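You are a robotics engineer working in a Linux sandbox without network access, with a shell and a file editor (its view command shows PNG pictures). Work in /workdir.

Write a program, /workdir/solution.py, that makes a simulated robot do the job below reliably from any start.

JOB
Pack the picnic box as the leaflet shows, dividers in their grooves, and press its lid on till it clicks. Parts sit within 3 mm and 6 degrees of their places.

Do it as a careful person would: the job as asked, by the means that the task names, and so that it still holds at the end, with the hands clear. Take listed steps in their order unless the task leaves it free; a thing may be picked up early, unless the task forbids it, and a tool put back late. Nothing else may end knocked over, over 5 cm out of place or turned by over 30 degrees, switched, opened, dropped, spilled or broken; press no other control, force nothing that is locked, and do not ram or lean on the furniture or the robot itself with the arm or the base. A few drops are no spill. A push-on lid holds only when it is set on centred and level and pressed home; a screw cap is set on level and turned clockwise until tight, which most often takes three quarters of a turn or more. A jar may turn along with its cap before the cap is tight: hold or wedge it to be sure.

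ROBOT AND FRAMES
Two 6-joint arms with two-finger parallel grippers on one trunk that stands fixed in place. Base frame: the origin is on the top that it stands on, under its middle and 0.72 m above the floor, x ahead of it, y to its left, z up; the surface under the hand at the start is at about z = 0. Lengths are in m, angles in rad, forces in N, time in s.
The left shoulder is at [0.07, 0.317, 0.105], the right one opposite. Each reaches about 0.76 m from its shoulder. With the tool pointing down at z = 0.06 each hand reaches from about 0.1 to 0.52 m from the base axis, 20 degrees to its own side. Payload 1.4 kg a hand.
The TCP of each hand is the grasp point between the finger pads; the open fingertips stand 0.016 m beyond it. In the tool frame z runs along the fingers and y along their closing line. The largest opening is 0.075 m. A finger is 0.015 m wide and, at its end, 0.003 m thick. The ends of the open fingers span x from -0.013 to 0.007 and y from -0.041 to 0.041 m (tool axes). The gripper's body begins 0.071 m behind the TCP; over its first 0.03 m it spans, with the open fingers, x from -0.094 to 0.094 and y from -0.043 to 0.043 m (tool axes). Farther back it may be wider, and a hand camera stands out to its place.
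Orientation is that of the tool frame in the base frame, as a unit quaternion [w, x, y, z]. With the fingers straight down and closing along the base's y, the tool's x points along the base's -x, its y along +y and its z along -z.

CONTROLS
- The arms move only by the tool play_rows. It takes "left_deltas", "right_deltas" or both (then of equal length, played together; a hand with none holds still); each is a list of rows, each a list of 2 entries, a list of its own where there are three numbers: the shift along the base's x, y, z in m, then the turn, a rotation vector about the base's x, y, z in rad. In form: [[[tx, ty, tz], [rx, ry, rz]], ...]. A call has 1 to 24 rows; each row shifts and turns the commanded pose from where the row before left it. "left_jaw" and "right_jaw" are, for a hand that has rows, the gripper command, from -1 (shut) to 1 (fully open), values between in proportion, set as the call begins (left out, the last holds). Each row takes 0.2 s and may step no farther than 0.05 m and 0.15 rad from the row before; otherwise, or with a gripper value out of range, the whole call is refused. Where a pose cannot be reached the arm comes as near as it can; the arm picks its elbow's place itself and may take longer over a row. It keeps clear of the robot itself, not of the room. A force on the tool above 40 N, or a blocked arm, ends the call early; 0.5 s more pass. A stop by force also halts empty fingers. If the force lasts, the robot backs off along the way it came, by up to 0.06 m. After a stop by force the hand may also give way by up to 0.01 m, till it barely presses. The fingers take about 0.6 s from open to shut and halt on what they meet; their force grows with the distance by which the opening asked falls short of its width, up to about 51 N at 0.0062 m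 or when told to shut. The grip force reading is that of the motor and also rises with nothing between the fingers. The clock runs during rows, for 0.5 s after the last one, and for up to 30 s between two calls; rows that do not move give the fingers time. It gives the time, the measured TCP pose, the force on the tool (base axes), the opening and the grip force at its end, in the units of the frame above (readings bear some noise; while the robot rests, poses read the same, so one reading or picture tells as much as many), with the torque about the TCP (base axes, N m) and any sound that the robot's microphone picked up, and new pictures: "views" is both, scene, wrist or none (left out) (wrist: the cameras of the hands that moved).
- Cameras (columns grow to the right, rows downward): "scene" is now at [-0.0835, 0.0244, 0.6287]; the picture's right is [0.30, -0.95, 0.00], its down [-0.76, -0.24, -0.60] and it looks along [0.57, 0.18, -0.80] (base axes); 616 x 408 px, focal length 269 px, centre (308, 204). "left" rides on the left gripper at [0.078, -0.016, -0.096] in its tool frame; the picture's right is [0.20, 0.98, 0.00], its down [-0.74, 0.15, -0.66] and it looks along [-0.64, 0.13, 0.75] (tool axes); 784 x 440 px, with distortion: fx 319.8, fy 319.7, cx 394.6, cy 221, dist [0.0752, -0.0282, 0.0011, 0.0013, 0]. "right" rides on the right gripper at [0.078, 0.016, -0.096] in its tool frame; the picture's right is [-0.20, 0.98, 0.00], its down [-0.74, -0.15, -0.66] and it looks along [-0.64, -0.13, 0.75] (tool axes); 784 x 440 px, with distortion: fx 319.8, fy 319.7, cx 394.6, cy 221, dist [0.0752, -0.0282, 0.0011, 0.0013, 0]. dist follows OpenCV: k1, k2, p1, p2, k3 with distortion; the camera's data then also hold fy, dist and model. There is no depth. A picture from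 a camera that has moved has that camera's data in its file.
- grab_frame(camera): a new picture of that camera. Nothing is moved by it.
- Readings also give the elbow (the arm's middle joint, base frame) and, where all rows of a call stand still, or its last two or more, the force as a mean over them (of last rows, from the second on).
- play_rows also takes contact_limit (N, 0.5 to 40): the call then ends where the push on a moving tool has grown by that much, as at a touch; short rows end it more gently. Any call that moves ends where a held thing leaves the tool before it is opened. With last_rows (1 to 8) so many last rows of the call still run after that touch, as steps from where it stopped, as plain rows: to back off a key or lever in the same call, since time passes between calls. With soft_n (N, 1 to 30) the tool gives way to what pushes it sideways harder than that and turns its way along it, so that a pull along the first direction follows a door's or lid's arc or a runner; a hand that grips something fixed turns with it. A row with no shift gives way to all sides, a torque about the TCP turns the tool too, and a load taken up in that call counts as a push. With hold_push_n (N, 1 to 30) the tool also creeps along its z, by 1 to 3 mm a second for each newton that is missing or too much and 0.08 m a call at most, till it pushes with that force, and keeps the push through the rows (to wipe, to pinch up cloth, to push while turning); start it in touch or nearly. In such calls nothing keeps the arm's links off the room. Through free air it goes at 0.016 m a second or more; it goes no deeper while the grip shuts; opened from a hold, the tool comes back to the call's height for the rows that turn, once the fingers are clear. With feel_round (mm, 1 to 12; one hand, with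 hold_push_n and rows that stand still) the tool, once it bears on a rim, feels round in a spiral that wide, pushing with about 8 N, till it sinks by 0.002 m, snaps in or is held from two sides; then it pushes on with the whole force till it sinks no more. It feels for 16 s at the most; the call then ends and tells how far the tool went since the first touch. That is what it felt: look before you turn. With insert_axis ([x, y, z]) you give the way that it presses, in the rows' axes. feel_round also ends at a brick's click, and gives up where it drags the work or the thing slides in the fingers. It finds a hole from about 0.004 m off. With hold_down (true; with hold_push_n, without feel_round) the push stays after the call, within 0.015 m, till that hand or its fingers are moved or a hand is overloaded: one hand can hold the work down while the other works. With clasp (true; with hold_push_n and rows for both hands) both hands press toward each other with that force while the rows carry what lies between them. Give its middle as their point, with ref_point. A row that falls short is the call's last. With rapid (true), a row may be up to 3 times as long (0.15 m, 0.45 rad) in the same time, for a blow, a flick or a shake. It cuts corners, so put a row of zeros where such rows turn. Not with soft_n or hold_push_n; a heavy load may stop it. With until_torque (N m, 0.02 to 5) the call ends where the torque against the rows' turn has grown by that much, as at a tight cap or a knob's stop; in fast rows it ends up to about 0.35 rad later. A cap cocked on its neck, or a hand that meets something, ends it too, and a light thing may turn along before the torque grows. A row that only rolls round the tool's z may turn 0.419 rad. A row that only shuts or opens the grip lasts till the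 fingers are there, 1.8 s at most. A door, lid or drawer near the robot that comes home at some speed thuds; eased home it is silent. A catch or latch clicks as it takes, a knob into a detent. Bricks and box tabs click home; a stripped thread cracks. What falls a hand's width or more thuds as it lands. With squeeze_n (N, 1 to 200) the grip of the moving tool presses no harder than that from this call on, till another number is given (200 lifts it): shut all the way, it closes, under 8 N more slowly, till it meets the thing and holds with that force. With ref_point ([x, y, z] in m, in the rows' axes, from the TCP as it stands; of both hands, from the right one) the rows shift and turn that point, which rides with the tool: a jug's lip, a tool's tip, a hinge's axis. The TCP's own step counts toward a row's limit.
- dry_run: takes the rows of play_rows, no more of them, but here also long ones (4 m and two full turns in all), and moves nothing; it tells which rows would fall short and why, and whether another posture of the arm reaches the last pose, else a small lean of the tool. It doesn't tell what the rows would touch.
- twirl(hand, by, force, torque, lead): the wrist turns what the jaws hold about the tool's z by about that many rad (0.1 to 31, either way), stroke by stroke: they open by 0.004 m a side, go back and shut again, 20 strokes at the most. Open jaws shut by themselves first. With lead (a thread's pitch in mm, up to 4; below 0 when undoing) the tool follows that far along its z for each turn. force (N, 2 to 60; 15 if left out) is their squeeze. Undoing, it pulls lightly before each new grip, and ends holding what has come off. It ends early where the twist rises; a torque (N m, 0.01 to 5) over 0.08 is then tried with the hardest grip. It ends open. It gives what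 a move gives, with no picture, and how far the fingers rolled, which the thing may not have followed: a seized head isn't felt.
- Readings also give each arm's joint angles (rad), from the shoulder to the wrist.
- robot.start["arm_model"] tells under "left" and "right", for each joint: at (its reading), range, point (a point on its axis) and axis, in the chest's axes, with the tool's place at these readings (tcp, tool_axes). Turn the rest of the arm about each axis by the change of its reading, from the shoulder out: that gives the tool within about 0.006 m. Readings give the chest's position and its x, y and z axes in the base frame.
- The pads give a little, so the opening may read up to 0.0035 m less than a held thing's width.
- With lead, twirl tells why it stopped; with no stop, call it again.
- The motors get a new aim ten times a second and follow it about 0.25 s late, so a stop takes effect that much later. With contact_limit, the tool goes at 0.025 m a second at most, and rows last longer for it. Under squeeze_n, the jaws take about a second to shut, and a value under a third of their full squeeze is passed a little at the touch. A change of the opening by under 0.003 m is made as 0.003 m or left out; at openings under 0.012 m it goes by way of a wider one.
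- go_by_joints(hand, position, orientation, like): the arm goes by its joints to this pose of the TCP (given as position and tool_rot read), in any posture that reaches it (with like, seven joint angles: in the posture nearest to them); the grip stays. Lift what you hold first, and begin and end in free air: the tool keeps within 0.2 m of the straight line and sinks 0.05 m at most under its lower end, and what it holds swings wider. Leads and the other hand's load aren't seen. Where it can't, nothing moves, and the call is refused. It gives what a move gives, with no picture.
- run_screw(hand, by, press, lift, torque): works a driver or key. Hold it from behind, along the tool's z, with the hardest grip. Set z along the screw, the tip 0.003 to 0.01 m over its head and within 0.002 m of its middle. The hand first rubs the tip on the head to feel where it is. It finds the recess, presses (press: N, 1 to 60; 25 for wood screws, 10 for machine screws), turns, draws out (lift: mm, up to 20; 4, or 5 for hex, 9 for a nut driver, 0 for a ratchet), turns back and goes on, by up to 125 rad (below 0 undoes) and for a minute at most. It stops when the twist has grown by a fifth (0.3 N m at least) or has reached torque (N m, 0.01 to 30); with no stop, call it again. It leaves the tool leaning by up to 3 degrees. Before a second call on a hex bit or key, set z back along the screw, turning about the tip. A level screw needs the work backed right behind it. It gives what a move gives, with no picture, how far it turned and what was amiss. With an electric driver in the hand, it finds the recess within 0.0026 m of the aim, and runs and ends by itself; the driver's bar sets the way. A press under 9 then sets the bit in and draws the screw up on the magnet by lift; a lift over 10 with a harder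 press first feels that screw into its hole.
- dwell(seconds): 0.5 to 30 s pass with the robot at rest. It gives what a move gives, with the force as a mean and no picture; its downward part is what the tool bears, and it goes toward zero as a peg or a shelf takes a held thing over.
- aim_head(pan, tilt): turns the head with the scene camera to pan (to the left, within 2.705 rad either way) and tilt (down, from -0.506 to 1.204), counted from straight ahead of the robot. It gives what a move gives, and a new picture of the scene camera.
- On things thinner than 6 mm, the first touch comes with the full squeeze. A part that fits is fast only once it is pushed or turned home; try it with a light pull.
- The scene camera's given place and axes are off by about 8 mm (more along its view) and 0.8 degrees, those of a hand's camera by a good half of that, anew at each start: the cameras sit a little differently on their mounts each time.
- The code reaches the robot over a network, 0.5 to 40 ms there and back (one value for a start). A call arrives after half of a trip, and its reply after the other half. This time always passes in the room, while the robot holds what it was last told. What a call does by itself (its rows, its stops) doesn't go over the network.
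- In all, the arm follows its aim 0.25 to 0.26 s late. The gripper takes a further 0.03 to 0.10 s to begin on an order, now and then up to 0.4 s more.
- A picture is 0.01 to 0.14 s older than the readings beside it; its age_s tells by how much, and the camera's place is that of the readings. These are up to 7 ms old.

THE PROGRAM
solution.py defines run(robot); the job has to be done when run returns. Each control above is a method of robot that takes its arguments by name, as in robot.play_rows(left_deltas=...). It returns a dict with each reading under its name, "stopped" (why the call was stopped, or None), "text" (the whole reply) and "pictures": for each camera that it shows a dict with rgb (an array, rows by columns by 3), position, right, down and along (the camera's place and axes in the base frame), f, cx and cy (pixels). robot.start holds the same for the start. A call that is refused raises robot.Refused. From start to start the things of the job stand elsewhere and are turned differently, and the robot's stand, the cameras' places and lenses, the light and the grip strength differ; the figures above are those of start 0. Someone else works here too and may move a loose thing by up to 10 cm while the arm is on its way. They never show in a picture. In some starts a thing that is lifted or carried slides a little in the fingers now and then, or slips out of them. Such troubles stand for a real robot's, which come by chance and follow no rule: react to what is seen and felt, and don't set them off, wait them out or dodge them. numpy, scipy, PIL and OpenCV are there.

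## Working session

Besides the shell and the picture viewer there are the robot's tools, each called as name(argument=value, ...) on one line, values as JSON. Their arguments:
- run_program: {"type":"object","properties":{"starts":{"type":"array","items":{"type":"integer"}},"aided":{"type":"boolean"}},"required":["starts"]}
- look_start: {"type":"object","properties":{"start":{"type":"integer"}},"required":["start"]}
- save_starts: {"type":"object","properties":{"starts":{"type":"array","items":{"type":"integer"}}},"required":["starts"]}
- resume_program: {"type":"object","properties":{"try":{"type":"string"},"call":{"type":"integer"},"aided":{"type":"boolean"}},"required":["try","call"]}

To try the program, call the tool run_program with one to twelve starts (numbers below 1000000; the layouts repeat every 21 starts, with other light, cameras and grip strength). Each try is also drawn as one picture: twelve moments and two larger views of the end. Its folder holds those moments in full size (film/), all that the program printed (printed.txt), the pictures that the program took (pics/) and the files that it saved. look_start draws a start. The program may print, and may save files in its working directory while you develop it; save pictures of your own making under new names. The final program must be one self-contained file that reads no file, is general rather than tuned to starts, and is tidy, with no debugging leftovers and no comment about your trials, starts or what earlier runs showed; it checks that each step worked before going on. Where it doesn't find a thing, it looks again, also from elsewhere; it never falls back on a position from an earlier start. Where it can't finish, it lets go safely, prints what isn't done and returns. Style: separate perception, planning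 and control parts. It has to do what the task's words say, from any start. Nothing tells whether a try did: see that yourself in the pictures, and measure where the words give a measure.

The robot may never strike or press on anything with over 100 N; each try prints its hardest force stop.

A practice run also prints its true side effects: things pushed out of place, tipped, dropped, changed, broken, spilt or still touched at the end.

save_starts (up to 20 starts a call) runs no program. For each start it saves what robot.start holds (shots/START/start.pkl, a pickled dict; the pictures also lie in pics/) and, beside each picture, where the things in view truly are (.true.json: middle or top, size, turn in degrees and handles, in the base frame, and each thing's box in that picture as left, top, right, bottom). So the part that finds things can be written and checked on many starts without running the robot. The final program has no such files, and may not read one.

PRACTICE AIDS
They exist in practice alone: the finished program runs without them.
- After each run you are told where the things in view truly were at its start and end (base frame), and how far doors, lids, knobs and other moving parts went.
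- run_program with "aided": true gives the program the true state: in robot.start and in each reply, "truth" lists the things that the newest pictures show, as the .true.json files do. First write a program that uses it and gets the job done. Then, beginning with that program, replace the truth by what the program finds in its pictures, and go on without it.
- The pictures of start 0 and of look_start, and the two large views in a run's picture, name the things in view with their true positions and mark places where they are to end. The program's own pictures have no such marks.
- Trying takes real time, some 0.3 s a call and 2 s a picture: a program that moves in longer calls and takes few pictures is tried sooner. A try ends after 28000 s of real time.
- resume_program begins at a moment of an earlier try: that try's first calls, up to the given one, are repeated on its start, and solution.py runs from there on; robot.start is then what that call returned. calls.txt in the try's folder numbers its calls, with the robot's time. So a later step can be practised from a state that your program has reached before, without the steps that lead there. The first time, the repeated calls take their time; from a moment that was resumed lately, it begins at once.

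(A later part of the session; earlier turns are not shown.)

```bash
cd /workdir && sed -n 331,600p src/d_scene.py
```

```text
        """The patches of a mask, each as a sample of its points on a level plane and its area there."""
        count, labels, stats, _ = cv2.connectedComponentsWithStats(mask.astype("u1"))
        for label in range(1, count):
            x, y, width, rows, size = stats[label]
            if size >= least:
                pixels = np.argwhere(labels[y:y + rows, x:x + width] == label)[::size // 1500 + 1, ::-1] + (x, y)
                points = self._on_level(pixels, height)
                depth = carry(inverse(self.camera.pose), points)[:, 2].mean()
                yield points, size * (depth / self.picture.focal[0]) ** 2

    def _balance(self, name):
        """Set the camera's white balance from the bare mat; tells whether it changed."""
        grid = np.stack(np.meshgrid(np.arange(-0.38, 0.39, 0.01), np.arange(-0.13, 0.14, 0.01), [0.006]), -1)
        points = carry(inverse(self.camera.pose) @ self.mat.pose, grid.reshape(-1, 3))
        points = points[self.picture.shows(self.picture.pixels(points))]
        points = points[~hidden(points, self._others(self.mat), 8 * MM)]
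        pixels = self.picture.pixels(points)[None]
        bare = probe(self.picture.paint("mat"), pixels)[0] > 0.2 if len(points) else np.zeros(0, bool)
        if bare.sum() < 120:
            return False
        gain = MAT_COLOUR / np.median(probe(self.picture.raw, pixels)[0][bare], axis=0)
        changed = abs(gain / self.gains[name] - 1).max() > 0.05
        self.gains[name] = (gain + self.gains[name]) / 2 if self.close and not changed else gain
        return changed

    # ---- following known things -------------------------------------------------------

    def _accept(self, match, slopes, pose, middle, radius):
        """Fuse a match, allowing for small faults of the shape and the lens."""
        blur = 0.12 * MM + 0.15 * norm((pose @ shift(*middle))[:3, 3]) / self.picture.focal[0]
        change = adjoint(shift(*middle))
        floor = change @ np.diag(np.repeat([blur, blur / radius], 3) ** 2) @ change.T
        soften = np.linalg.inv(np.eye(6) + match.information @ floor)
        self.belief.update(slopes, soften @ match.information, soften @ match.pull)

    def _calibrate(self):
        """Learn from the fingers how a hand's camera sits on its mount."""
        hand = self.camera.parent
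        if hand is None or hand.width < 20 * MM or np.trace(self.belief.cov[self.camera.slot, self.camera.slot]) < 1e-6:
            return
        pose, slopes, covariance = self._relation(hand)
        match = fit(self.picture, hand.solids, pose, covariance, self._others(hand), rounds=7)
        self.fits.append(("fingers", match))  #DEV
        if match and match.count > 120 and match.support > 0.8:
            self._accept(match, slopes, pose, np.zeros(3), 0.05)

    def _track(self, thing, others, slack=np.zeros(6)):
        """Fit a thing near where it is believed to be, allowing it to have strayed by a slack."""
        pose, _, covariance = self._relation(thing)
        covariance = covariance + doubt(thing.kind, thing.base, slack)
        outline = Outline(self.picture, thing.solids, pose, others)
        if len(outline) < 16:
            return None
        moves = outline.slopes(pose)
        reach = 3 * np.sqrt(((moves @ covariance) * moves).sum(1)).max()
        starts = [None]
        if reach > 6 and thing.kind is not MAT:
            starts = [slide_onto(self.picture, thing.solids, pose, others, min(reach, 70))[0]]
        if thing.kind in DIVIDERS and slack.any():
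            starts += [pose @ shift(k * slack[0]) for k in (-2, -1, 1, 2)]
        if thing is self.box and self.close:    # its rims have several edges side by side
            starts += [pose @ shift(x * MM, y * MM) for x, y in ((0, 0), (3, 0), (-3, 0), (0, 3), (0, -3))]
        best = None
        for match in filter(None, (fit(self.picture, thing.solids, pose, covariance, others, s) for s in starts)):
            if best is None or match.support > best.support + 0.015:
                best = match
            if best.support > 0.965:
                break
        return best

    def _slacks(self, thing):
        """The ways in which a thing may have strayed unnoticed, each with the support below which it is tried."""
        if thing is self.box:
            return [(spread(np.array([k, k, 0.3]), np.array([0.3, 0.3, 1.5 + k / 4])), 0.88) for k in (3, 22)]
        if isinstance(thing.parent, Hand):
            return [(spread(np.array([k / 2, 0.3, k]), np.array([0.5, 6, 0.5])) * in_sight(thing.kind), 0.8) for k in (3, 7)]
        flat, at_stake = np.array([1, 1, 0.05, 0.03, 0.03, 1]), thing is self.focus
        if thing.parent is self.box and thing.kind.small:
            return [(flat * spread(3, 6), 0.7), (spread(4, 10), 0.5 * at_stake)]
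        if thing is self.mat or (thing.kind in DIVIDERS and thing.parent is self.box):
            return [(spread(3, 6), 0.7 * at_stake)]
        level, bound = flat if thing.kind in DIVIDERS else 1, 0.75 if thing.kind.small else 0.88
        return [(level * spread(3, 6), bound), (level * spread(9, 14), bound * at_stake)]

    def _follow(self, thing):
        kind = thing.kind
        distance = norm(thing.middle - self.camera.pose[:3, 3])
        if (thing.packed and kind.small) or (thing.sure and not self.close) or (self.close and distance > 0.26 + 2 * kind.radius):
            return
        others, strayed = self._others(thing), np.zeros(6)
        match = self._track(thing, others)
        steady = thing.parent is not None and kind is not LID
        for slack, bound in self._slacks(thing):
            if match and match.support < bound and match.count > 24 and self.close:
                wider, gain = self._track(thing, others, slack), (1.5 if steady else 1.1) / np.sqrt(match.count)
                if wider and wider.support > max(0.65, match.support + gain) and wider.count > 0.7 * match.count:
                    match, strayed = wider, slack
                    self.fits.append(("WIDE", None))  #DEV
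        self.fits.append((kind.name, match))  #DEV
        if match and match.support > (0.35 if kind is MAT else 0.45 if isinstance(thing.parent, Hand) else 0.55):
            thing.loosen(strayed + spread(0.08, 0.2) * kind.small)
            pose, slopes, _ = self._relation(thing)
            self._accept(match, slopes, pose, kind.middle, kind.radius)
            thing.seen, thing.sure = self.count, thing.sure or self.close
        elif match and match.count > (45 if steady else 30) and match.support < 0.3 and not thing.packed:
            thing.missed = self.count

    # ---- finding things ---------------------------------------------------------------

    def _find_mat(self):
        """The mat is the cool rectangle on the warm table that bears the box; its y axis points ahead."""
        cell, (_, saturation, value) = 0.005, self.picture.hsv
        span = np.arange(-200, 201) * cell
        grid = np.stack(np.meshgrid(span, span, [MAT.height]), -1)[:, :, 0]
        pixels = self.picture.pixels(carry(inverse(self.camera.pose), grid))
        coolness = probe((1 - saturation / 0.35).clip(0, 1) * (value > 0.25), pixels) * self.picture.shows(pixels)
        yellow = probe(self.picture.paint("yellow"), pixels) * self.picture.shows(pixels)
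        length, width = np.round(2 * MAT.half / cell).astype(int)
        best = 0.25, None
        for yaw in range(-180, 0, 3):
            spin = cv2.getRotationMatrix2D((200, 200), yaw, 1)
            plan, box = (cv2.warpAffine(image.astype("f4"), spin, image.shape) for image in (coolness, yellow))
            band, ends = cv2.blur(plan, (length, 5)), cv2.blur(plan, (5, width))
            sides = np.maximum(*(np.roll(band, k * (width // 2 + 3), 0) for k in (-1, 1)))
            ends = np.maximum(*(np.roll(ends, k * (length // 2 + 3), 1) for k in (-1, 1)))
            borne = cv2.dilate(cv2.blur(box, (30, 22)), np.ones((width // 3, length // 2)))
            score = (cv2.blur(plan, (length, width)) - 0.7 * sides - 0.3 * ends) * (borne / 0.6).clip(0, 1)
            row, column = np.unravel_index(score.argmax(), score.shape)
            if score.max() > best[0]:
                best = score.max(), turn(2, yaw * DEG) @ shift(span[column], span[row])
        print(best[0]) if PRINT else 0  #DEV
        if best[1] is not None:
            self.mat.put(best[1], spread(np.array([20, 20, 0.1]), np.array([0.01, 0.01, 3])))

    def on_mat(self, point):
        """How far a point lies inside the mat's edge, seen from above."""
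        return (MAT.half - abs(carry(inverse(self.mat.pose), np.atleast_2d(point))[:, :2])).min(1)

    def level(self, point):
        return MAT.height * np.clip(0.5 + self.on_mat(point)[0] / 0.03, 0, 1)

    def in_box(self, point):
        return self.box.known and (abs(carry(inverse(self.box.pose), point[None])[0, :2]) < BOX.half).all()

    def _rest(self, kind, lean, yaw, point):
        """The pose, and the doubt about it, of a thing at rest with its middle over a point."""
        inside, boxed = self.on_mat(point)[0], kind is not BOX and self.in_box(point)
        astride = abs(inside) < (kind.radius + 10 * MM if kind.small else 25 * MM)
        level = RACK_FLOOR if kind in DIVIDERS and not boxed else self.level(point)
        level += boxed * (BOX.height - 4 * MM if kind is LID else FLOOR)
        pose = resting(kind, turn(2, yaw) @ turn(1, lean * DEG), (point[0], point[1], level))
        tilt = 12 if lean or boxed or (astride and kind.small) else 3 if astride or kind.small else 0.3
        return pose, spread(np.array([10, 10, 10 if boxed else 3 if astride else 0.5]), np.array([tilt, tilt, 12]))

    def _candidates(self, kind, wanted):
        """Points over which lies a patch of a kind's topmost paint that nothing else accounts for."""
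        mark, size = kind.mark, np.sort(kind.mark.high - kind.mark.low)
        view = inverse(self.camera.pose)
        screen = [(LEAFLET.solids[0], view @ self.leaflet.pose)]
        if not self.close and kind is ROLL:     # the arms are black and white too
            screen += [(solid, view @ hand.linkage.links(hand.joints)[link])
                       for hand in self.hands.values() for link, solid in LIMBS.items()]
        owners = [(solid, view @ other.pose) for other in self.things
                  if not other.lost and other not in wanted and any(s.paint == mark.paint for s in other.solids)
                  for solid in other.solids if solid.paint != "clear"]
        mask = self.picture.paint(mark.paint) > 0.5
        for points, area in self._blobs(mask, mark.centre[2] + 4 * MM, 40 if self.close else 3):
            point, seen = points.mean(0), carry(view, points)
            u, v, _ = carry(inverse(self.mat.pose), point[None])[0]
            if (0.08 < area / (size[1] * size[2]) < 3 and abs(u) < 0.6 and -0.4 < v < 0.3
                    and 0.06 < min(norm(point - hand.linkage.base) for hand in self.hands.values()) < 0.85
                    and norm(point[:2]) > 65 * MM
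                    and not (self.cloth.known and norm((point - self.cloth.middle)[:2]) < 0.055)
                    and (not self.close or norm(seen.mean(0)) < 0.3 + kind.radius)
                    and hidden(seen, screen, 3 * MM).mean() < 0.5 and hidden(2 * seen, owners, 2 * MM).mean() < 0.6):
                yield point

    def _recognise(self, kind, point, others):
        """Try a kind over a point in each of its ways of resting; gives the best (merit, pose, sigma, match)."""
        view, eye = inverse(self.camera.pose), self.camera.pose[:3, 3]
        reach = np.clip(kind.radius * self.picture.focal[0] / norm(carry(view, point[None])[0]) / 2, 3, 30)
        trials, found = [], []
        for lean in (0, *kind.topples):
            step = 15 if not kind.small else 30 if self.close else 45
            yaws = range(-90, 90, step) if not kind.is_round else range(0, 360, step) if lean else [0]
            for yaw in yaws:
                pose, sigma = self._rest(kind, lean, heading(self.mat.pose) + yaw * DEG, point)
                mark = carry(pose, kind.mark.centre[None])[0]
                pose[:3, 3] += eye + (point - eye) * (mark[2] - eye[2]) / (point[2] - eye[2]) - mark
                slid, score = slide_onto(self.picture, kind.solids, view @ pose, others, reach)
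                trials.append((score + 0.1 * (lean == 0), pose, sigma, slid))
        for score, pose, sigma, slid in sorted(trials, key=lambda trial: -trial[0])[:4 if self.close else 2]:
            if kind in DIVIDERS and self.close and abs(slid[:3, 1] @ slid[:3, 3]) < 0.25 * norm(slid[:3, 3]):
                break   # seen end on, its ends are too easily mistaken
            slopes = adjoint(inverse(pose)) @ self.camera.slopes()
            covariance = doubt(kind, pose, sigma) + slopes @ self.belief.cov @ slopes.T
            match = fit(self.picture, kind.solids, view @ pose, covariance, others, slid) if score > 0.15 else None
            if match and match.count > 20 and match.contrast > 0.3:
                found.append((match.support + match.contrast + 0.05 * (pose[2, 2] > 0.9), pose, sigma, match))
        return max(found, key=lambda entry: entry[0], default=(0,))

    def _worth_a_try(self, point, wanted):
        """A patch is examined if it lies where a wanted thing should be, or could be in the hand's way."""
        if not self.close and any(kind is wanted[0].kind and norm((p - point)[:2]) < 0.03 for kind, p in self.phantoms):
            return False
        if any(t.known and norm((t.middle - point)[:2]) < 25 * MM + t.kind.radius / 3 for t in wanted):
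            return True
        lost = [t for t in wanted if t.lost]
        if self.box in lost:
            return True
        if self.focus in lost:
            return self.close or self.focus.parent is self.box or not self.in_box(point)
        handy = not self.close or norm((self.camera.parent.pose[:3, 3] - point)[:2]) < 0.12
        return bool(lost) and handy and not self.in_box(point)

    def _search(self, wanted):
        """Look for things of one kind that are unknown, gone from their place or not yet seen from close by."""
        kind, others = wanted[0].kind, self._others(*wanted)
        points = [point for point in self._candidates(kind, wanted) if self._worth_a_try(point, wanted)]
        found = [self._recognise(kind, point, others) for point in points]
        if not self.close:
            self.hints.setdefault(kind, []).extend(points)
        taken = [t.middle for t in self.parts if t.kind is kind and not t.lost and t not in wanted]
        for merit, pose, sigma, match in sorted((f for f in found if f[0] > 1.0), key=lambda entry: -entry[0]):
            middle = (self.camera.pose @ match.pose @ shift(*kind.middle))[:3, 3]
            there = [t for t in wanted if t.known and norm(t.middle - middle) < 15 * MM + kind.radius]
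            lost = [t for t in wanted if t.lost]
            thing = min(there or lost, key=lambda t: norm(t.middle - middle) if t.known else 0.12, default=None)
            if thing and all(norm(middle - other) > min(kind.half) for other in taken):
                self.fits.append((kind.name + " found %.2f" % merit, match))  #DEV
                thing.put(pose, sigma, self.box if kind is not BOX and self.in_box(middle) else None)
                self._accept(match, self._relation(thing)[1], inverse(self.camera.pose) @ pose, kind.middle, kind.radius)
                thing.seen, thing.missed = self.count, -1
                thing.sure = self.close and (thing is self.focus and match.support > 0.92 if kind in DIVIDERS else match.support > 0.75)
                wanted.remove(thing)
                taken.append(middle)

    def _find_surroundings(self):
        """The leaflet leans behind the mat, and a cloth may lie near it."""
        behind, sigma = self.mat.pose @ shift(y=0.18) @ turn(0, -30 * DEG), spread(np.array([15, 15, 1]), 1)
        match = fit(self.picture, LEAFLET.solids, inverse(self.camera.pose) @ behind, doubt(LEAFLET, behind, sigma), [])
        self.fits.append(("leaflet", match))  #DEV
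        self.leaflet.put(self.camera.pose @ match.pose if match and match.support > 0.5 else behind, sigma, self.mat)
        patches = [(area, points.mean(0)) for points, area in self._blobs(self.picture.paint("teal") > 0.5, 0.025, 60)
                   if self.on_mat(points.mean(0))[0] > -0.3]
        if patches:
            self.cloth.put(shift(*max(patches, key=lambda patch: patch[0])[1][:2]), spread(5, 1), self.mat)

    def _find_rack(self):
        """The rack lies under the two dividers while they stand side by side."""
        long, short = self.parts[:2]
        if long.known and short.known and not (long.parent or short.parent) and norm(long.middle - short.middle) < 0.06:
            x, y, _ = (long.middle + short.middle) / 2
            self.rack.put(shift(x, y, MAT.height) @ turn(2, heading(long.pose)), spread(1, 1), self.mat)
            self.rack.sure = long.sure and short.sure
```

```bash
cd /workdir && cat src/e_plan.py
```

```text
# ======================================================================================
# Planning
# ======================================================================================

IMPOSSIBLE = 1e3


def _gripper_cloud():
    """Points on a shut gripper, and the side that each moves to as it opens."""
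    points = []
    for z in (15.8, 14, 12, 10, 8, 5.5, 3, 0, -4, -8, -13, -19, -26, -35, -47, -55):
        back, front, inner, outer = (np.interp(z, FINGER[:, 0], column) for column in FINGER.T[1:])
        across = np.linspace(back, front, 4 if z > -10 else 5)
        points += [(x, side * outer, z, side) for side in (-1, 1) for x in across]
        points += [(x, side * inner, z, side) for side in (-1, 1) for x in (back, front)]
    points += [(x, y, z, 0) for x in (-94, -45, 10) for y in (-62, -25, 25, 62) for z in (-58, -95)]
    points += [(x, y, z, 0) for x, z in ((35, -125), (68, -96), (86, -89), (102, -108), (-80, -166)) for y in (-27, 0, 27)]
    points = np.array(points, float)
    return points[:, :3] * MM, points[:, 3:] * (0, 1, 0)


GRIPPER, GRIPPER_SIDES = _gripper_cloud()
PADS = (abs(GRIPPER[:, 1]) < 1 * MM) & (GRIPPER[:, 2] > -15 * MM)


def gripper_points(width):
    return GRIPPER + GRIPPER_SIDES * np.reshape(width, np.shape(width) + (1, 1)) / 2


def load_points(hand):
    """Points on a gripper and on what it holds, in the tool's frame."""
    held = [carry(hand.held.local, hand.held.kind.points)] if hand.held else []
    return np.vstack([gripper_points(hand.width), *held])


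def clearance(points, obstacles, enough, floor=True):
    """For each set of points, the distance to the table or the nearest (solid, pose)."""
    flat = points.reshape(-1, 3)
    room = np.minimum(flat[:, 2], enough) if floor else np.full(len(flat), enough)
    low, high = flat.min(0), flat.max(0)
    for solid, pose in obstacles:
        centre = pose[:3, :3] @ solid.centre + pose[:3, 3]
        extent = abs(pose[:3, :3]) @ (solid.high - solid.low) / 2 + enough
        if (centre + extent > low).all() and (centre - extent < high).all():
            near = np.flatnonzero(flat[:, 2] < centre[2] + extent[2])
            near = near[(abs(flat[near, :2] - centre[:2]) < extent[:2]).all(1)]
            room[near] = np.minimum(room[near], solid.distance(carry(inverse(pose), flat[near])))
    return room.reshape(points.shape[:-1]).min(-1)


@dataclass(eq=False)
class Grip:
    """A way of holding a part: the tool's pose in the part's frame, up to the part's symmetry."""
    tool: np.ndarray
    width: float
    span: float     # the width as the open fingers pass it
    cost: float
    final: bool     # whether the part may go into the box held like this


def spins(kind):
    return turn(2, np.arange(0, 360, 10 if kind.is_round else 180) * DEG)


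def grips(kind):
    """Steep grips for the box, flat ones for a long reach, and ones from the side for a toppled thing."""
    if kind in DIVIDERS:
        ways = itertools.product((0, 10, 20), (0,), kind.bites, (0,), (0,))
    elif kind is LID:
        ways = [*itertools.product((-15, 0, 10, 20, 30, 40), (0,), kind.bites, (0, 90), (0,)),
                *itertools.product((47, 54, 59, 63), (0, -15), kind.bites, (0, -15, 15), (0,)),
                *itertools.product((47, 54, 59, 63), (0,), kind.bites, (90, 78, 102), (0,))]
    else:
        sides = (0,) if kind.is_round else (0, 90)
        ways = [*itertools.product((-44, -36, -15, 0, 10, 20, 30, 40), (0,), kind.bites, sides, (0,)),
                *itertools.product((47, 53, 57, 62, 68), (0, -5, -9)[:3 * kind.is_round or 1], kind.bites[-2:], sides, (0,)),
                *itertools.product((47, 54), (0,), kind.bites[:1], (0,), (0, -14, 14)),
                *itertools.product((-90, -70, 70, 90), (0,), kind.bites[:len(kind.topples)], (0,), (0,))]
    found = []
    for pitch, offset, bite, side, roll in ways:
        tool = (shift(offset * MM, 0, bite * MM) @ turn(2, side * DEG) @ turn(0, roll * DEG) @ turn(1, -pitch * DEG)
                @ DOWN @ shift(*-BITE))
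        skew = abs((side + 45) % 90 - 45)
        width = 2 * kind.solids[0].high[0 if side > 45 else 1]
        cost = 0.15 * kind.bites.index(bite) + 0.3 * (side > 45) + 0.1 * (abs(roll) + skew) + abs(offset) * 0.15 * kind.small
        final = not side and not roll and -20 < pitch <= (40 if kind.small else 20)
        found.append(Grip(tool, width, width + 0.6 * MM * skew, cost, final))
    return found


@dataclass
class Move:
    """One pick and set-down: the hand, its pose in the part's frame, and the part's next resting pose."""
    hand: Hand
    tool: np.ndarray
    width: float
    opening: float
    spot: np.ndarray = None     # None for the part's place in the box


class Planner:
    """Chooses hands, grips, stops on the way and routes."""

    def __init__(self, scene):
        self.scene = scene
        self.hands = list(scene.hands.values())
        self.barred = []    # (hand, tool pose) that the robot would not reach

    def place(self, thing):
        """Where the leaflet puts a thing, in the base frame."""
        if thing.kind is LID:
            return self.scene.box.pose @ shift(z=20 * MM)
        kind, u, v, angle = PLAN[self.scene.parts.index(thing)]
        level = FLOOR + CUP_FLOOR * (kind in CAKES)
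        return self.scene.box.pose @ shift(u * MM, v * MM, level) @ turn(2, angle * DEG)

    def delivery(self, thing):
        """Where a thing is let go: just above its place, and for a cake halfway towards the middle of its cup."""
        pose = shift(z=0.5 * MM) @ self.place(thing)
        if thing.kind in CAKES:
            cup = self.scene.parts[self.scene.parts.index(thing) - len(CAKES)]
            pose[:2, 3] += (cup.middle - self.place(cup)[:3, 3])[:2] / 2
        return pose

    def stands(self, thing):
        """Two slanting poses in which a divider can be stood on the box's floor, clear of the grooves."""
        middle = self.scene.box.pose @ shift(0 if thing.kind is LONG_DIVIDER else -40 * MM, -24.5 * MM, FLOOR)
        along = heading(self.place(thing)) - heading(middle)
        return [middle @ turn(2, along + slant * DEG) for slant in (-22, 22)]

    def misfit(self, thing):
        """How far a thing is from its place, as a share of what is allowed."""
        if thing.lost or thing.parent is not self.scene.box:
            return np.inf
        kind, off = thing.kind, inverse(self.place(thing)) @ thing.pose
        cosine = off[2, 2] if kind.is_round else (abs(np.diag(off)[:3]).sum() - 1) / 2
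        shares = [norm(carry(off, kind.middle[None])[0] - kind.middle) / (3 * MM), np.arccos(min(cosine, 1)) / (6 * DEG)]
        if not kind.small:
            shares.append(abs(carry(off, kind.points)[:, 2] - kind.points[:, 2]).max() / (3.5 * MM))
        return max(shares)

    def error(self, thing):  #DEV
        off = inverse(self.place(thing)) @ thing.pose  #DEV
        off = off @ turn(2, -heading(off) if thing.kind.is_round else np.pi * (off[0, 0] < 0))  #DEV
        return np.r_[(carry(off, thing.kind.middle[None])[0] - thing.kind.middle) / MM, rotvec(off[:3, :3]) / DEG]  #DEV
  #DEV
    def next_part(self):
        """The first part in the leaflet's order that is not yet packed; of like parts, the nearest goes first."""
        parts = self.scene.parts
        first = next((thing for thing in parts if not thing.packed), None)
        if first is None or first.parent:
            return first
        nearest = min((thing for thing in parts if thing.kind is first.kind and not thing.parent),
                      key=lambda t: np.inf if t.lost else min(norm(t.middle - hand.linkage.base) for hand in self.hands))
        i, j = parts.index(first), parts.index(nearest)
        parts[i], parts[j] = nearest, first
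        return nearest

    def cruise(self):
        """A height above everything on the table but the leaflet."""
        lid = self.scene.lid
        return (90 if lid.parent is self.scene.box else 68) * MM

    def obstacles(self, *but):
        poses = [(t, t.pose) for t in self.scene.things if t.known and t not in but and not isinstance(t.parent, Hand)]
        fixed = [(solid, np.eye(4)) for solid in TRUNK]
        fixed += [(solid, shift(*hand.linkage.base)) for solid in FOOT for hand in self.hands]
        return [(solid, pose) for thing, pose in poses for solid in thing.solids] + fixed

    def _slack(self, hand, poses):
        """How far a hand's joints keep from their limits at true poses; none where the robot has declined to go."""
        slack = hand.linkage.slack(hand.reading_for(poses, rounds=1))
        for barred in (pose for owner, pose in self.barred if owner is hand):
            alike = (poses * barred)[..., :3, :3].sum((-1, -2)) > 1 + 2 * np.cos(12 * DEG)
            slack[alike & (norm(poses[..., :3, 3] - barred[:3, 3]) < 0.02)] = 0
        return slack

    def _rate(self, thing, pose, tools, widths, gap, tolerance=-0.2 * MM):
        """Cost per hand of each tool pose (part's frame) on a thing at a pose, and the room it leaves."""
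        poses = pose @ tools
        slack = np.array([np.minimum(self._slack(hand, poses), self._slack(hand, raised(hand, poses, 0.045)) + 0.03)
                          for hand in self.hands])
        room = np.full(slack.shape[1:], -1.0)
        usable = slack.max(0) > 0.04
        if usable.any():
            own = [(solid, pose) for solid in thing.solids[1:] if thing.kind is LID]
            widths = np.broadcast_to(widths, usable.shape)[usable]
            shut = gripper_points(np.maximum(widths - 5 * MM, 0.75 * widths))[:, PADS]
            points = carry(poses[usable], np.hstack([gripper_points(widths + 2 * gap), shut]))
            room[usable] = clearance(points, self.obstacles(thing) + own, 10 * MM)
        elbow = np.array([hand.linkage.joints(poses)[..., 2] for hand in self.hands])
        cost = (np.exp(-(slack.clip(0) - 0.04) / 0.12) + 1.5 * np.exp(-(elbow.clip(0.5) - 0.5) / 0.25)
                + 2 * np.exp(-room.clip(-2 * MM) / (1.5 * MM)) + 3 * (1 + poses[..., 2, 2]))
        return np.where((slack > 0.04) & (room > -tolerance), cost, IMPOSSIBLE), room

    def choose(self, thing, prefer=None):
        """The best next move for a thing, straight into the box or by way of a free spot; None if there is none."""
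        kind, options = thing.kind, grips(thing.kind)
        tools = spins(kind) @ np.array([grip.tool for grip in options])[:, None]
        spans = np.array([[grip.span] for grip in options])
        own = np.array([grip.cost for grip in options])
        final = np.array([grip.final for grip in options])

        def rate(pose):
            return self._rate(thing, pose, tools, spans, 3.5 * MM)[0].min(-1)

        put = np.full((2, len(options)), IMPOSSIBLE)
        put[:, final] = self._rate(thing, self.delivery(thing), tools[final], spans[final], 1.5 * MM)[0].min(-1)
        gap = (1.5 if thing.parent and kind.small else 3.5) * MM
        pick, room = self._rate(thing, thing.pose, tools, spans, gap)
        if prefer:
            kept = inverse(thing.pose) @ prefer[1]
            pick += 0.5 * (3 - (tools[..., :3, :3] * kept[:3, :3]).sum((-1, -2))).clip(max=0.6)
            pick[1 - self.hands.index(prefer[0])] += 1
        take = pick.min(-1) + own
        plans = [(take + put, None)]
        if kind not in DIVIDERS and 2.8 < plans[0][0].min() and take.min() < IMPOSSIBLE:
            for standing, leaning, lying in self._stops(thing):
                upright = rate(standing)
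                onward = (upright + own + put).min() + 1
                plans.append((take + upright + onward, standing))
                if min(total.min() for total, _ in plans) >= IMPOSSIBLE:
                    plans += [(take + rate(pose) + onward + 1, pose) for pose in leaning]
                    for pose in lying:
                        there = rate(pose)
                        plans.append((take + there + (there + own + upright).min() + onward + 3, pose))
        total, spot = min(plans, key=lambda plan: plan[0].min())
        if total.min() >= IMPOSSIBLE:
            return None
        hand, index = np.unravel_index(total.argmin(), total.shape)
        grip, spin = options[index], pick[hand, index].argmin()
        gap += np.clip(room[index, spin] / 2, 0, 4.5 * MM)
        move = Move(self.hands[hand], tools[index, spin], grip.width, min(grip.span + 2 * gap, OPEN), spot)
        move.cost = total.min(), room[index, spin]  #DEV
        return move

    def _stops(self, thing):
        """Poses at free spots: each an upright one, ones that keep the thing's lean, and ones that leave it lying."""
        kind, lean = thing.kind, np.arccos(min(abs(thing.pose[2, 2]), 1))
        for spot in self._free_spots(thing):
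            turned = [resting(kind, turn(2, yaw) @ thing.pose, spot[:3, 3]) for yaw in np.arange(12) * 30 * DEG]
            for k in range(1 if kind.is_round else 6):
                leaning = turned if k == 0 and 3 * DEG < lean < 35 * DEG else []
                yield spot @ turn(2, k * 30 * DEG), leaning, turned if k == 0 and lean >= 35 * DEG else []

    def refuge(self, hand, width):
        """A free spot at which the held thing can be set down as it is held; None if there is none."""
        stops = list(self._stops(hand.held))
        poses = [stop[0] for stop in stops] + [pose for stop in stops for pose in stop[1] + stop[2]]
        return next((pose for pose in poses if self.set_down(hand, pose, width)), None)

    def vacant(self, thing, pose):
        return clearance(carry(pose, thing.kind.points), self.obstacles(thing, self.scene.mat), 5 * MM, floor=False) > 2 * MM

    def _free_spots(self, thing):
        """Bare, level places to set a thing down: one handy for each arm, and one that both reach."""
        grid = np.stack(np.meshgrid(np.arange(-0.4, 0.4, 0.015), np.arange(-0.27, 0.13, 0.015), [0.0]), -1)
        points = carry(self.scene.mat.pose, grid.reshape(-1, 3))
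        inside = self.scene.on_mat(points)
        size = thing.kind.radius if thing.kind.small else norm(thing.kind.half)
        room = clearance(points[:, None] + (0, 0, 0.017), self.obstacles(thing, self.scene.mat), 0.2, floor=False) - size
        level = (abs(inside) > size + 5 * MM) if thing.kind.small else inside > 0.07
        reach = np.array([norm(points - hand.linkage.base) for hand in self.hands])
        crowding = 2 * np.exp(-room / 0.025) + IMPOSSIBLE * ~(level & (room > 8 * MM)) + 0.3 * (inside < 0)
        awkward = ((reach - 0.33) / 0.13) ** 2
        points[:, 2] = MAT.height * (inside > 0)
        costs = [crowding + extra for extra in (*awkward, awkward.mean(0))]
        picks = dict.fromkeys(cost.argmin() for cost in costs if cost.min() < 4)
        return [shift(*points[i]) @ turn(2, heading(self.scene.mat.pose)) for i in picks]

    def set_down(self, hand, pose, width):
        """The spin of the held thing at a pose that suits the hand best, its room and its cost; None if none does."""
        thing, options = hand.held, spins(hand.held.kind)
        costs, room = self._rate(thing, pose, options @ inverse(thing.local), width, 1.5 * MM, tolerance=1.5 * MM)
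        cost = costs[self.hands.index(hand)]
        return (options[cost.argmin()], room[cost.argmin()], cost.min()) if cost.min() < IMPOSSIBLE else None

    def viewpoint(self, point, across, distance):
        """A hand, and its pose for a look at a point from a distance; the view crosses a direction, if one is given."""
        tilts, swings, further = (grid.ravel() for grid in np.meshgrid(
            np.arange(0, 67, 11) * DEG, np.arange(-100, 101, 20) * DEG, (0, 0.04, 0.1, 0.2)))
        views = []
        for hand in self.hands:
            x, y, _ = point - hand.linkage.base
            poses = shift(*point) @ turn(2, np.arctan2(y, x)) @ turn(1, -tilts) @ turn(2, swings) @ DOWN
            poses[:, :3, 3] += (0.2 * poses[:, :3, 0] - poses[:, :3, 2]) * (distance + 16 * MM + further)[:, None]
            poses[:, 2, 3] += (self.cruise() - carry(poses, load_points(hand))[..., 2].min(1)).clip(0)
            room = clearance(carry(poses, gripper_points(OPEN)), self.obstacles(), 12 * MM)
            slack = self._slack(hand, poses)
            costs = (np.hypot(x, y) + 0.17 * tilts + 0.05 * abs(swings) + 5 * further + 50 * (12 * MM - room)
                     + (poses[:, :3, 0] @ across) ** 2 + 0.2 * np.exp(-slack.clip(0) / 0.15)
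                     + IMPOSSIBLE * ((slack < 0.06) | (room < 2 * MM)))
            views.append((costs.min(), hand, poses[costs.argmin()]))
        return min(views, key=lambda view: view[0])[1:]

    def beats(self, thing):
        """Points to search from close by: where a thing's paint was seen from afar, then all over and round the mat."""
        points = []
        for hint in self.scene.hints.pop(thing.kind, [])[::-1]:
            taken = points + [t.middle for t in self.scene.parts if t.sure]
            if all(norm((hint - point)[:2]) > 0.025 for point in taken):
                points.append(hint)
        steps = np.linspace(-0.4, 0.4, 5)
        sweep = [(u, 0.05, 0.02) for u in steps] + [(u, -0.17, 0.02) for u in steps[::-1]]
        return points[:5] + (list(carry(self.scene.mat.pose, np.array(sweep))) if self.scene.mat.known else [])

    def parking(self, hand, point=np.zeros(3)):
        """A pose out of the way, close to the arm's foot; swung well aside if the other arm has to reach near there."""
        outward = np.sign(hand.linkage.base[1]) * (65 if norm(point - hand.linkage.base) < 0.22 else 15) * DEG
        return shift(*hand.linkage.base) @ turn(2, outward) @ shift(0.2, 0, 0.15) @ DOWN

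    def crowds(self, idle, busy, point):
        """Whether an idle hand stands near the line on which the other arm reaches for a point."""
        line = np.linspace(busy.linkage.base, point, 12)
        here = idle.pose[:3, 3]
        return norm((line - here)[:, :2]).min() < 0.3 and norm(here - self.parking(idle, point)[:3, 3]) > 0.04

    def route(self, hand, start, goal):
        """Readings along a free way between two readings, clear of the table's things and the leaflet."""
        linkage, obstacles = hand.linkage, self.obstacles()
        cloud = load_points(hand)
        first, last = linkage.joints(start), linkage.joints(goal)
        share = np.linspace(0, 1, 41)
        straight = linkage.tool(first + (last - first) * share[:, None])
        true = hand.pose @ inverse(hand.reading)
        lowest = carry(true @ straight, cloud)[..., 2].min(1)
        bulge = np.sin(share * np.pi).clip(0) ** 0.7
        sag = (np.minimum(np.interp(share, (0, 1), lowest[[0, -1]]), self.cruise()) - lowest).clip(0)
        detours = np.array(list(itertools.product(*[(0, -0.05, 0.05, -0.12, 0.12)] * 2, (0, 0.02, 0.05))))
        best = None
        for detour in detours[norm(detours).argsort(kind="stable")]:
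            way = straight.copy()
            way[:, :3, 3] += np.outer(sag, (0, 0, 1)) + np.outer(bulge, detour)
            room = clearance(carry(true @ way, cloud), obstacles, 15 * MM)
            merit = room.min() - min(room[0], room[-1]) - (linkage.slack(way[1:-1]).min() < 0.005)
            if best is None or merit > best[0]:
                best = merit, way
            if merit > -1 * MM:
                break
        return best[1]


def raised(hand, poses, height):
    """Tool poses lifted by a height, and drawn in as far as a stretched arm needs for that."""
    lifted = shift(z=height) @ poses
    lifted[..., :3, 3] += hand.linkage.overreach(lifted @ inverse(poses) @ hand.reading_for(poses, rounds=1))
    return lifted
```

```bash
cd /workdir && sed -n 1,270p src/f_control.py
```

```text
# ======================================================================================
# Control: moving an arm
# ======================================================================================

class Setback(Exception):
    """A step did not work out and has to be begun again."""


class Arm:
    """Moves one hand, and passes on to the scene what the robot reports."""

    STRIDE, SWING, ROWS = 0.04, 0.14, 24
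    STICTION = np.array([6, 7, 12, 10, 7, 6]) * 1e-3    # how far a joint's aim may stray before it follows
    SETTLING = (2.2, -1.6, 1.05, -0.5, 0)

    def __init__(self, robot, planner, hand):
        self.robot, self.planner, self.scene, self.hand = robot, planner, planner.scene, hand
        self.command, self.settled, self.reply = hand.reading, 1, {}

    def _length(self, step):
        return max(norm(step[:3]) / self.STRIDE, norm(step[3:]) / self.SWING)

    def _falls_short(self, reply):
        return any(key.startswith(self.hand.name + " hand") for key in reply)

    def play(self, *readings, still=0, opening=None, **options):
        """Lead the arm through readings, a row or more for each."""
        name, rows = self.hand.name, []
        for start, end in zip((self.command, *readings), readings):
            step = step_between(start, end)
            count = int(self._length(step)) + 1
            rows += [(step / count).reshape(2, 3).tolist()] * count
        rows += [[[0, 0, 0], [0, 0, 0]]] * still
        if opening is not None:
            options[name + "_jaw"] = float(np.clip(2 * opening / OPEN - 1, -1, 1))
        for first in range(0, len(rows), self.ROWS):
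            try:
                self.reply = self.robot.play_rows(**{name + "_deltas": rows[first:first + self.ROWS]}, **options)
            except self.robot.Refused as refusal:
                self.resume()
                raise Setback(str(refusal))
            self.scene.read(self.reply)
            short = self._falls_short(self.reply)
            if short and readings:
                self.planner.barred.append((self.hand, self.hand.truth(readings[-1])))
            if short or self.reply["stopped"]:
                log("STOP", self.reply["stopped"], [(k, v) for k, v in self.reply.items() if " hand" in k])  #DEV
                self.resume()
                raise Setback(self.reply["stopped"] or "the arm does not reach there")
        self.command = readings[-1] if readings else self.command

    def resume(self):
        """Go on from where the tool has got to."""
        self.command, self.settled = self.hand.reading, 0

    def _reading_for(self, pose):
        reading = self.hand.reading_for(pose)
        if self.hand.linkage.joints(reading)[2] < Linkage.BEND + 0.08:
            self.planner.barred.append((self.hand, pose))
            raise Setback("the arm would be overstretched")
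        return reading

    def _rocked(self, reading, amount):
        """A reading with every joint rocked a little, in the way that shifts the fingertips least."""
        linkage = self.hand.linkage
        joints = linkage.joints(reading)
        ways = np.array(list(itertools.product((1,), *[(1, -1)] * 4, (1,)))) * self.STICTION
        way = ways[norm((linkage.tool(joints + ways) - linkage.tool(joints))[:, :3, 3]).argmin()]
        rocked = (joints + amount * way).clip(np.minimum(linkage.LOW, joints), np.maximum(linkage.HIGH, joints))
        return linkage.tool(rocked) @ inverse(linkage.tool(joints)) @ reading

    def slide(self, *poses, settle=True, **options):
        """Go straight through true poses. Rocking the joints on the way keeps their friction from holding them back."""
        way = [self.command]
        for pose in poses:
            start, step = way[-1], step_between(way[-1], self._reading_for(pose))
            count = max(int(max(norm(step[:3]) / (9 * MM), norm(step[3:]) / 0.07)) + 1, min(len(poses), 2))
            way += [stepped(start, step * k / count) for k in range(1, count + 1)]
        amounts = [1.6 * (-1) ** k for k in range(len(way) - 2, 0, -1)] + list(self.SETTLING if settle else [0])
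        self.play(*map(self._rocked, way[1:] + way[-1:] * len(self.SETTLING), amounts), **options)
        lag = step_between(self.command, self.hand.reading)
        log("   slide", lag * 1e3, self.hand.force)  #DEV
        if settle and (norm(lag[:3]) < 2.5 * MM or self.settled == 0):
            self.settled += 1
            self.command = stepped(self.command, lag / min(self.settled, 6))

    def miss(self, pose, lever=25 * MM):
        """How far the worst of the points within a lever's length of the pads is from where it should be."""
        step = step_between(self.hand.pose @ shift(*BITE), pose @ shift(*BITE))
        return max(norm(step[:3]), lever * norm(step[3:]))

    def steer(self, goal, tolerance, lever=25 * MM, rounds=3, watch=(), **options):
        """Slide to a goal, which each look refines, until the tool is seen within the tolerance of it."""
        for _ in range(rounds):
            self.slide(goal(), **options)
            self.look(*watch)
            log("   miss", step_between(self.hand.pose, goal()) * 1e3)  #DEV
            if self.miss(goal(), lever) < tolerance:
                return
        if self.miss(goal(), lever) > tolerance + 3 * MM:
            raise Setback("the hand does not get where it should")

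    def lowest(self, pose):
        """The height of the lowest point of the gripper, or of what it holds, at a tool pose."""
        return carry(pose, load_points(self.hand))[:, 2].min()

    def above(self, pose):
        """A pose raised clear of everything on the table, with the wrist bent no further than it can."""
        linkage = self.hand.linkage
        reading = self.hand.reading_for(raised(self.hand, pose, max(self.planner.cruise() - self.lowest(pose), 0)))
        joints = linkage.joints(reading)
        eased = np.r_[joints[:3], joints.clip(linkage.LOW + 0.03, linkage.HIGH - 0.03)[3:]]
        return self.hand.truth(linkage.tool(eased) @ inverse(linkage.tool(joints)) @ reading)

    def rise(self):
        if self.lowest(self.hand.pose) < self.planner.cruise() - 8 * MM:
            self.slide(self.above(self.hand.pose), settle=False)

    def reaches(self, *poses):
        """Ask the robot whether it would travel to a true pose and slide on to others; if not, the last is barred."""
        self.rise()
        readings = [self.hand.reading_for(pose) for pose in poses]
        way = [self.command, *self.planner.route(self.hand, self.hand.reading, readings[0])[5::5], *readings[1:]]
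        rows = [step_between(start, end).reshape(2, 3).tolist() for start, end in zip(way, way[1:])]
        reply = self.robot.dry_run(**{self.hand.name + "_deltas": rows})
        if self._falls_short(reply):
            log("BARRED", reply["text"][:130])  #DEV
            self.planner.barred.append((self.hand, poses[-1]))
        return not self._falls_short(reply)

    def travel(self, pose, opening=None):
        """Go over everything on the table to a true pose."""
        self.rise()
        way, kept = self.planner.route(self.hand, self.hand.reading, self._reading_for(pose)), [self.command]
        for reading, after in zip(way[1:], way[2:]):
            if self._length(step_between(kept[-1], after)) >= 1:
                kept.append(reading)
        self.play(*kept[1:], way[-1], still=1, opening=opening)
        log("   travel", step_between(self.hand.pose, pose) * 1e3)  #DEV

    def look(self, *watch):
        """Take a picture, which has to show the watched things."""
        self.scene.observe(self.hand.name, self.robot.grab_frame(camera=self.hand.name)["pictures"][self.hand.name])
        self.expect(*watch)

    def expect(self, *things):
        for thing in things:
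            if not self.scene.shows(thing):
                if thing is not self.hand.held:
                    self.scene.lose(thing)
                raise Setback("the %s is not where it was" % thing.kind.name)

    def close(self, width, squeeze):
        """Shut the fingers on something of a width: with a force, or else step by step until it is slightly dented."""
        if squeeze:
            return self.play(still=1, opening=0, squeeze_n=squeeze)
        for dent in (-0.6, 2.6, 5.8, 9):
            self.play(still=2, opening=width - dent * MM, squeeze_n=200)
            log(" dent", dent, self.hand.width * 1e3, self.hand.grip)  #DEV
            if dent > 0 and self.hand.grip > 2.3:
                return

    def holds(self, width):
        """Whether the fingers bear on something of about this width."""
        log(" holds", self.hand.width * 1e3, width * 1e3, self.hand.grip)  #DEV
        return self.hand.grip > 1 and 0.5 * width < self.hand.width < 1.2 * width + 3 * MM


# ======================================================================================
# Control: the job
# ======================================================================================

class Packer:
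    """Packs the parts one by one, and checks each step by sight or touch."""

    ATTEMPTS = 12

    def __init__(self, robot):
        self.robot, self.scene = robot, Scene(robot.start)
        self.planner = Planner(self.scene)
        self.arms = {hand: Arm(robot, self.planner, hand) for hand in self.planner.hands}
        self.attempts, self.placings = Counter(), Counter()
        self.reviews, self.reviewed, self.closed = 0, False, False
        self.since = 0      # the count of pictures when the last review began
        self.move, self.unseen = None, 0
        self.gaze = robot.start["head pan, tilt"]

    def run(self):
        self.scene.observe("scene", self.robot.start["pictures"]["scene"])
        self.finish()

    def finish(self):
        while (thing := self.upcoming()) and self.attempts[thing] < self.ATTEMPTS:
            checkpoint(self, thing)  #DEV
            self.attempts[thing] += 1
            try:
                self.advance(thing)
            except Setback as setback:
                print("Setback with the %s: %s" % (thing.kind.name, setback))
                log("SETBACK", setback)  #DEV
        self.withdraw()
        undone = [t.kind.name for t in self.scene.parts if not t.packed or self.planner.misfit(t) > 1]
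        undone += ["lid"] * (not self.closed)
        print("Not done: " + ", ".join(undone) if undone else "The box is packed and its lid has clicked home.")

    def leeway(self, thing):
        """The share of the tolerance that a part may use up: little at first, more once it has been set right."""
        return max(min(0.5 + 0.17 * self.placings[thing], 1.2), 0.95 * (self.reviews > 0))

    def upcoming(self):
        """The thing to deal with next; the box itself stands for a look at it from both sides."""
        scene = self.scene
        held = [hand.held for hand in self.arms if hand.held]
        if held or self.closed:
            return held[0] if held else None
        part = self.planner.next_part()
        if not scene.box.sure or not (part or self.reviewed):
            return scene.box
        return part or scene.lid

    def advance(self, thing):
        """Bring a thing one stage nearer to where it belongs."""
        self.steady()
        if thing is self.scene.box:
            return self.review()
        self.locate(self.scene.box)
        if not isinstance(thing.parent, Hand):
            self.locate(thing)
            packable = thing.parent is self.scene.box and thing.kind is not LID
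            if packable and (self.verified(thing) or not self.mendable(thing)):
                log("PACKED", thing.kind.name, "%.2f" % self.planner.misfit(thing))  #DEV
                thing.packed = True
                return
            self.pick(thing)
            self.reviewed &= thing.kind is LID or self.reviews > 2
        self.scene.focus, arm = thing, self.arms[thing.parent]
        if self.move.spot is not None or self.unseen > 1 or not self.planner.set_down(arm.hand, self.planner.delivery(thing), self.move.width):
            self.set_aside(arm)
        elif thing.kind in DIVIDERS:
            self.insert(arm)
        elif thing.kind is LID:
            self.cover(arm)
        else:
            self.put(arm, lambda: self.planner.delivery(thing), self.scene.box)

    def steady(self):
        """Make sure that what should be in a hand still is, and that both hands are clear of the table's things."""
        for hand, arm in self.arms.items():
            if hand.held:
                arm.play(still=3)
            if hand.held and not arm.holds(hand.girth):
                print("The %s has slipped out of the fingers." % hand.held.kind.name)
                self.scene.lose(hand.held)
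                arm.play(still=2, opening=OPEN / 2)
            arm.rise()

    def withdraw(self):
        """Set down whatever is still held, and draw both hands back."""
        for hand, arm in self.arms.items():
            for step in (self.steady, lambda: hand.held and self.set_aside(arm), lambda: hand.held and self.lower(arm),
                         lambda: arm.travel(self.planner.parking(hand))):
                with contextlib.suppress(Setback):
                    step()

    # ---- looking ----------------------------------------------------------------------

    def overview(self, sideways=0.0, down=0.0):
        reply = self.robot.aim_head(pan=self.gaze[0] + sideways, tilt=min(self.gaze[1] + down, 1.2))
        self.scene.read(reply)
        self.scene.observe("scene", reply["pictures"]["scene"])
```

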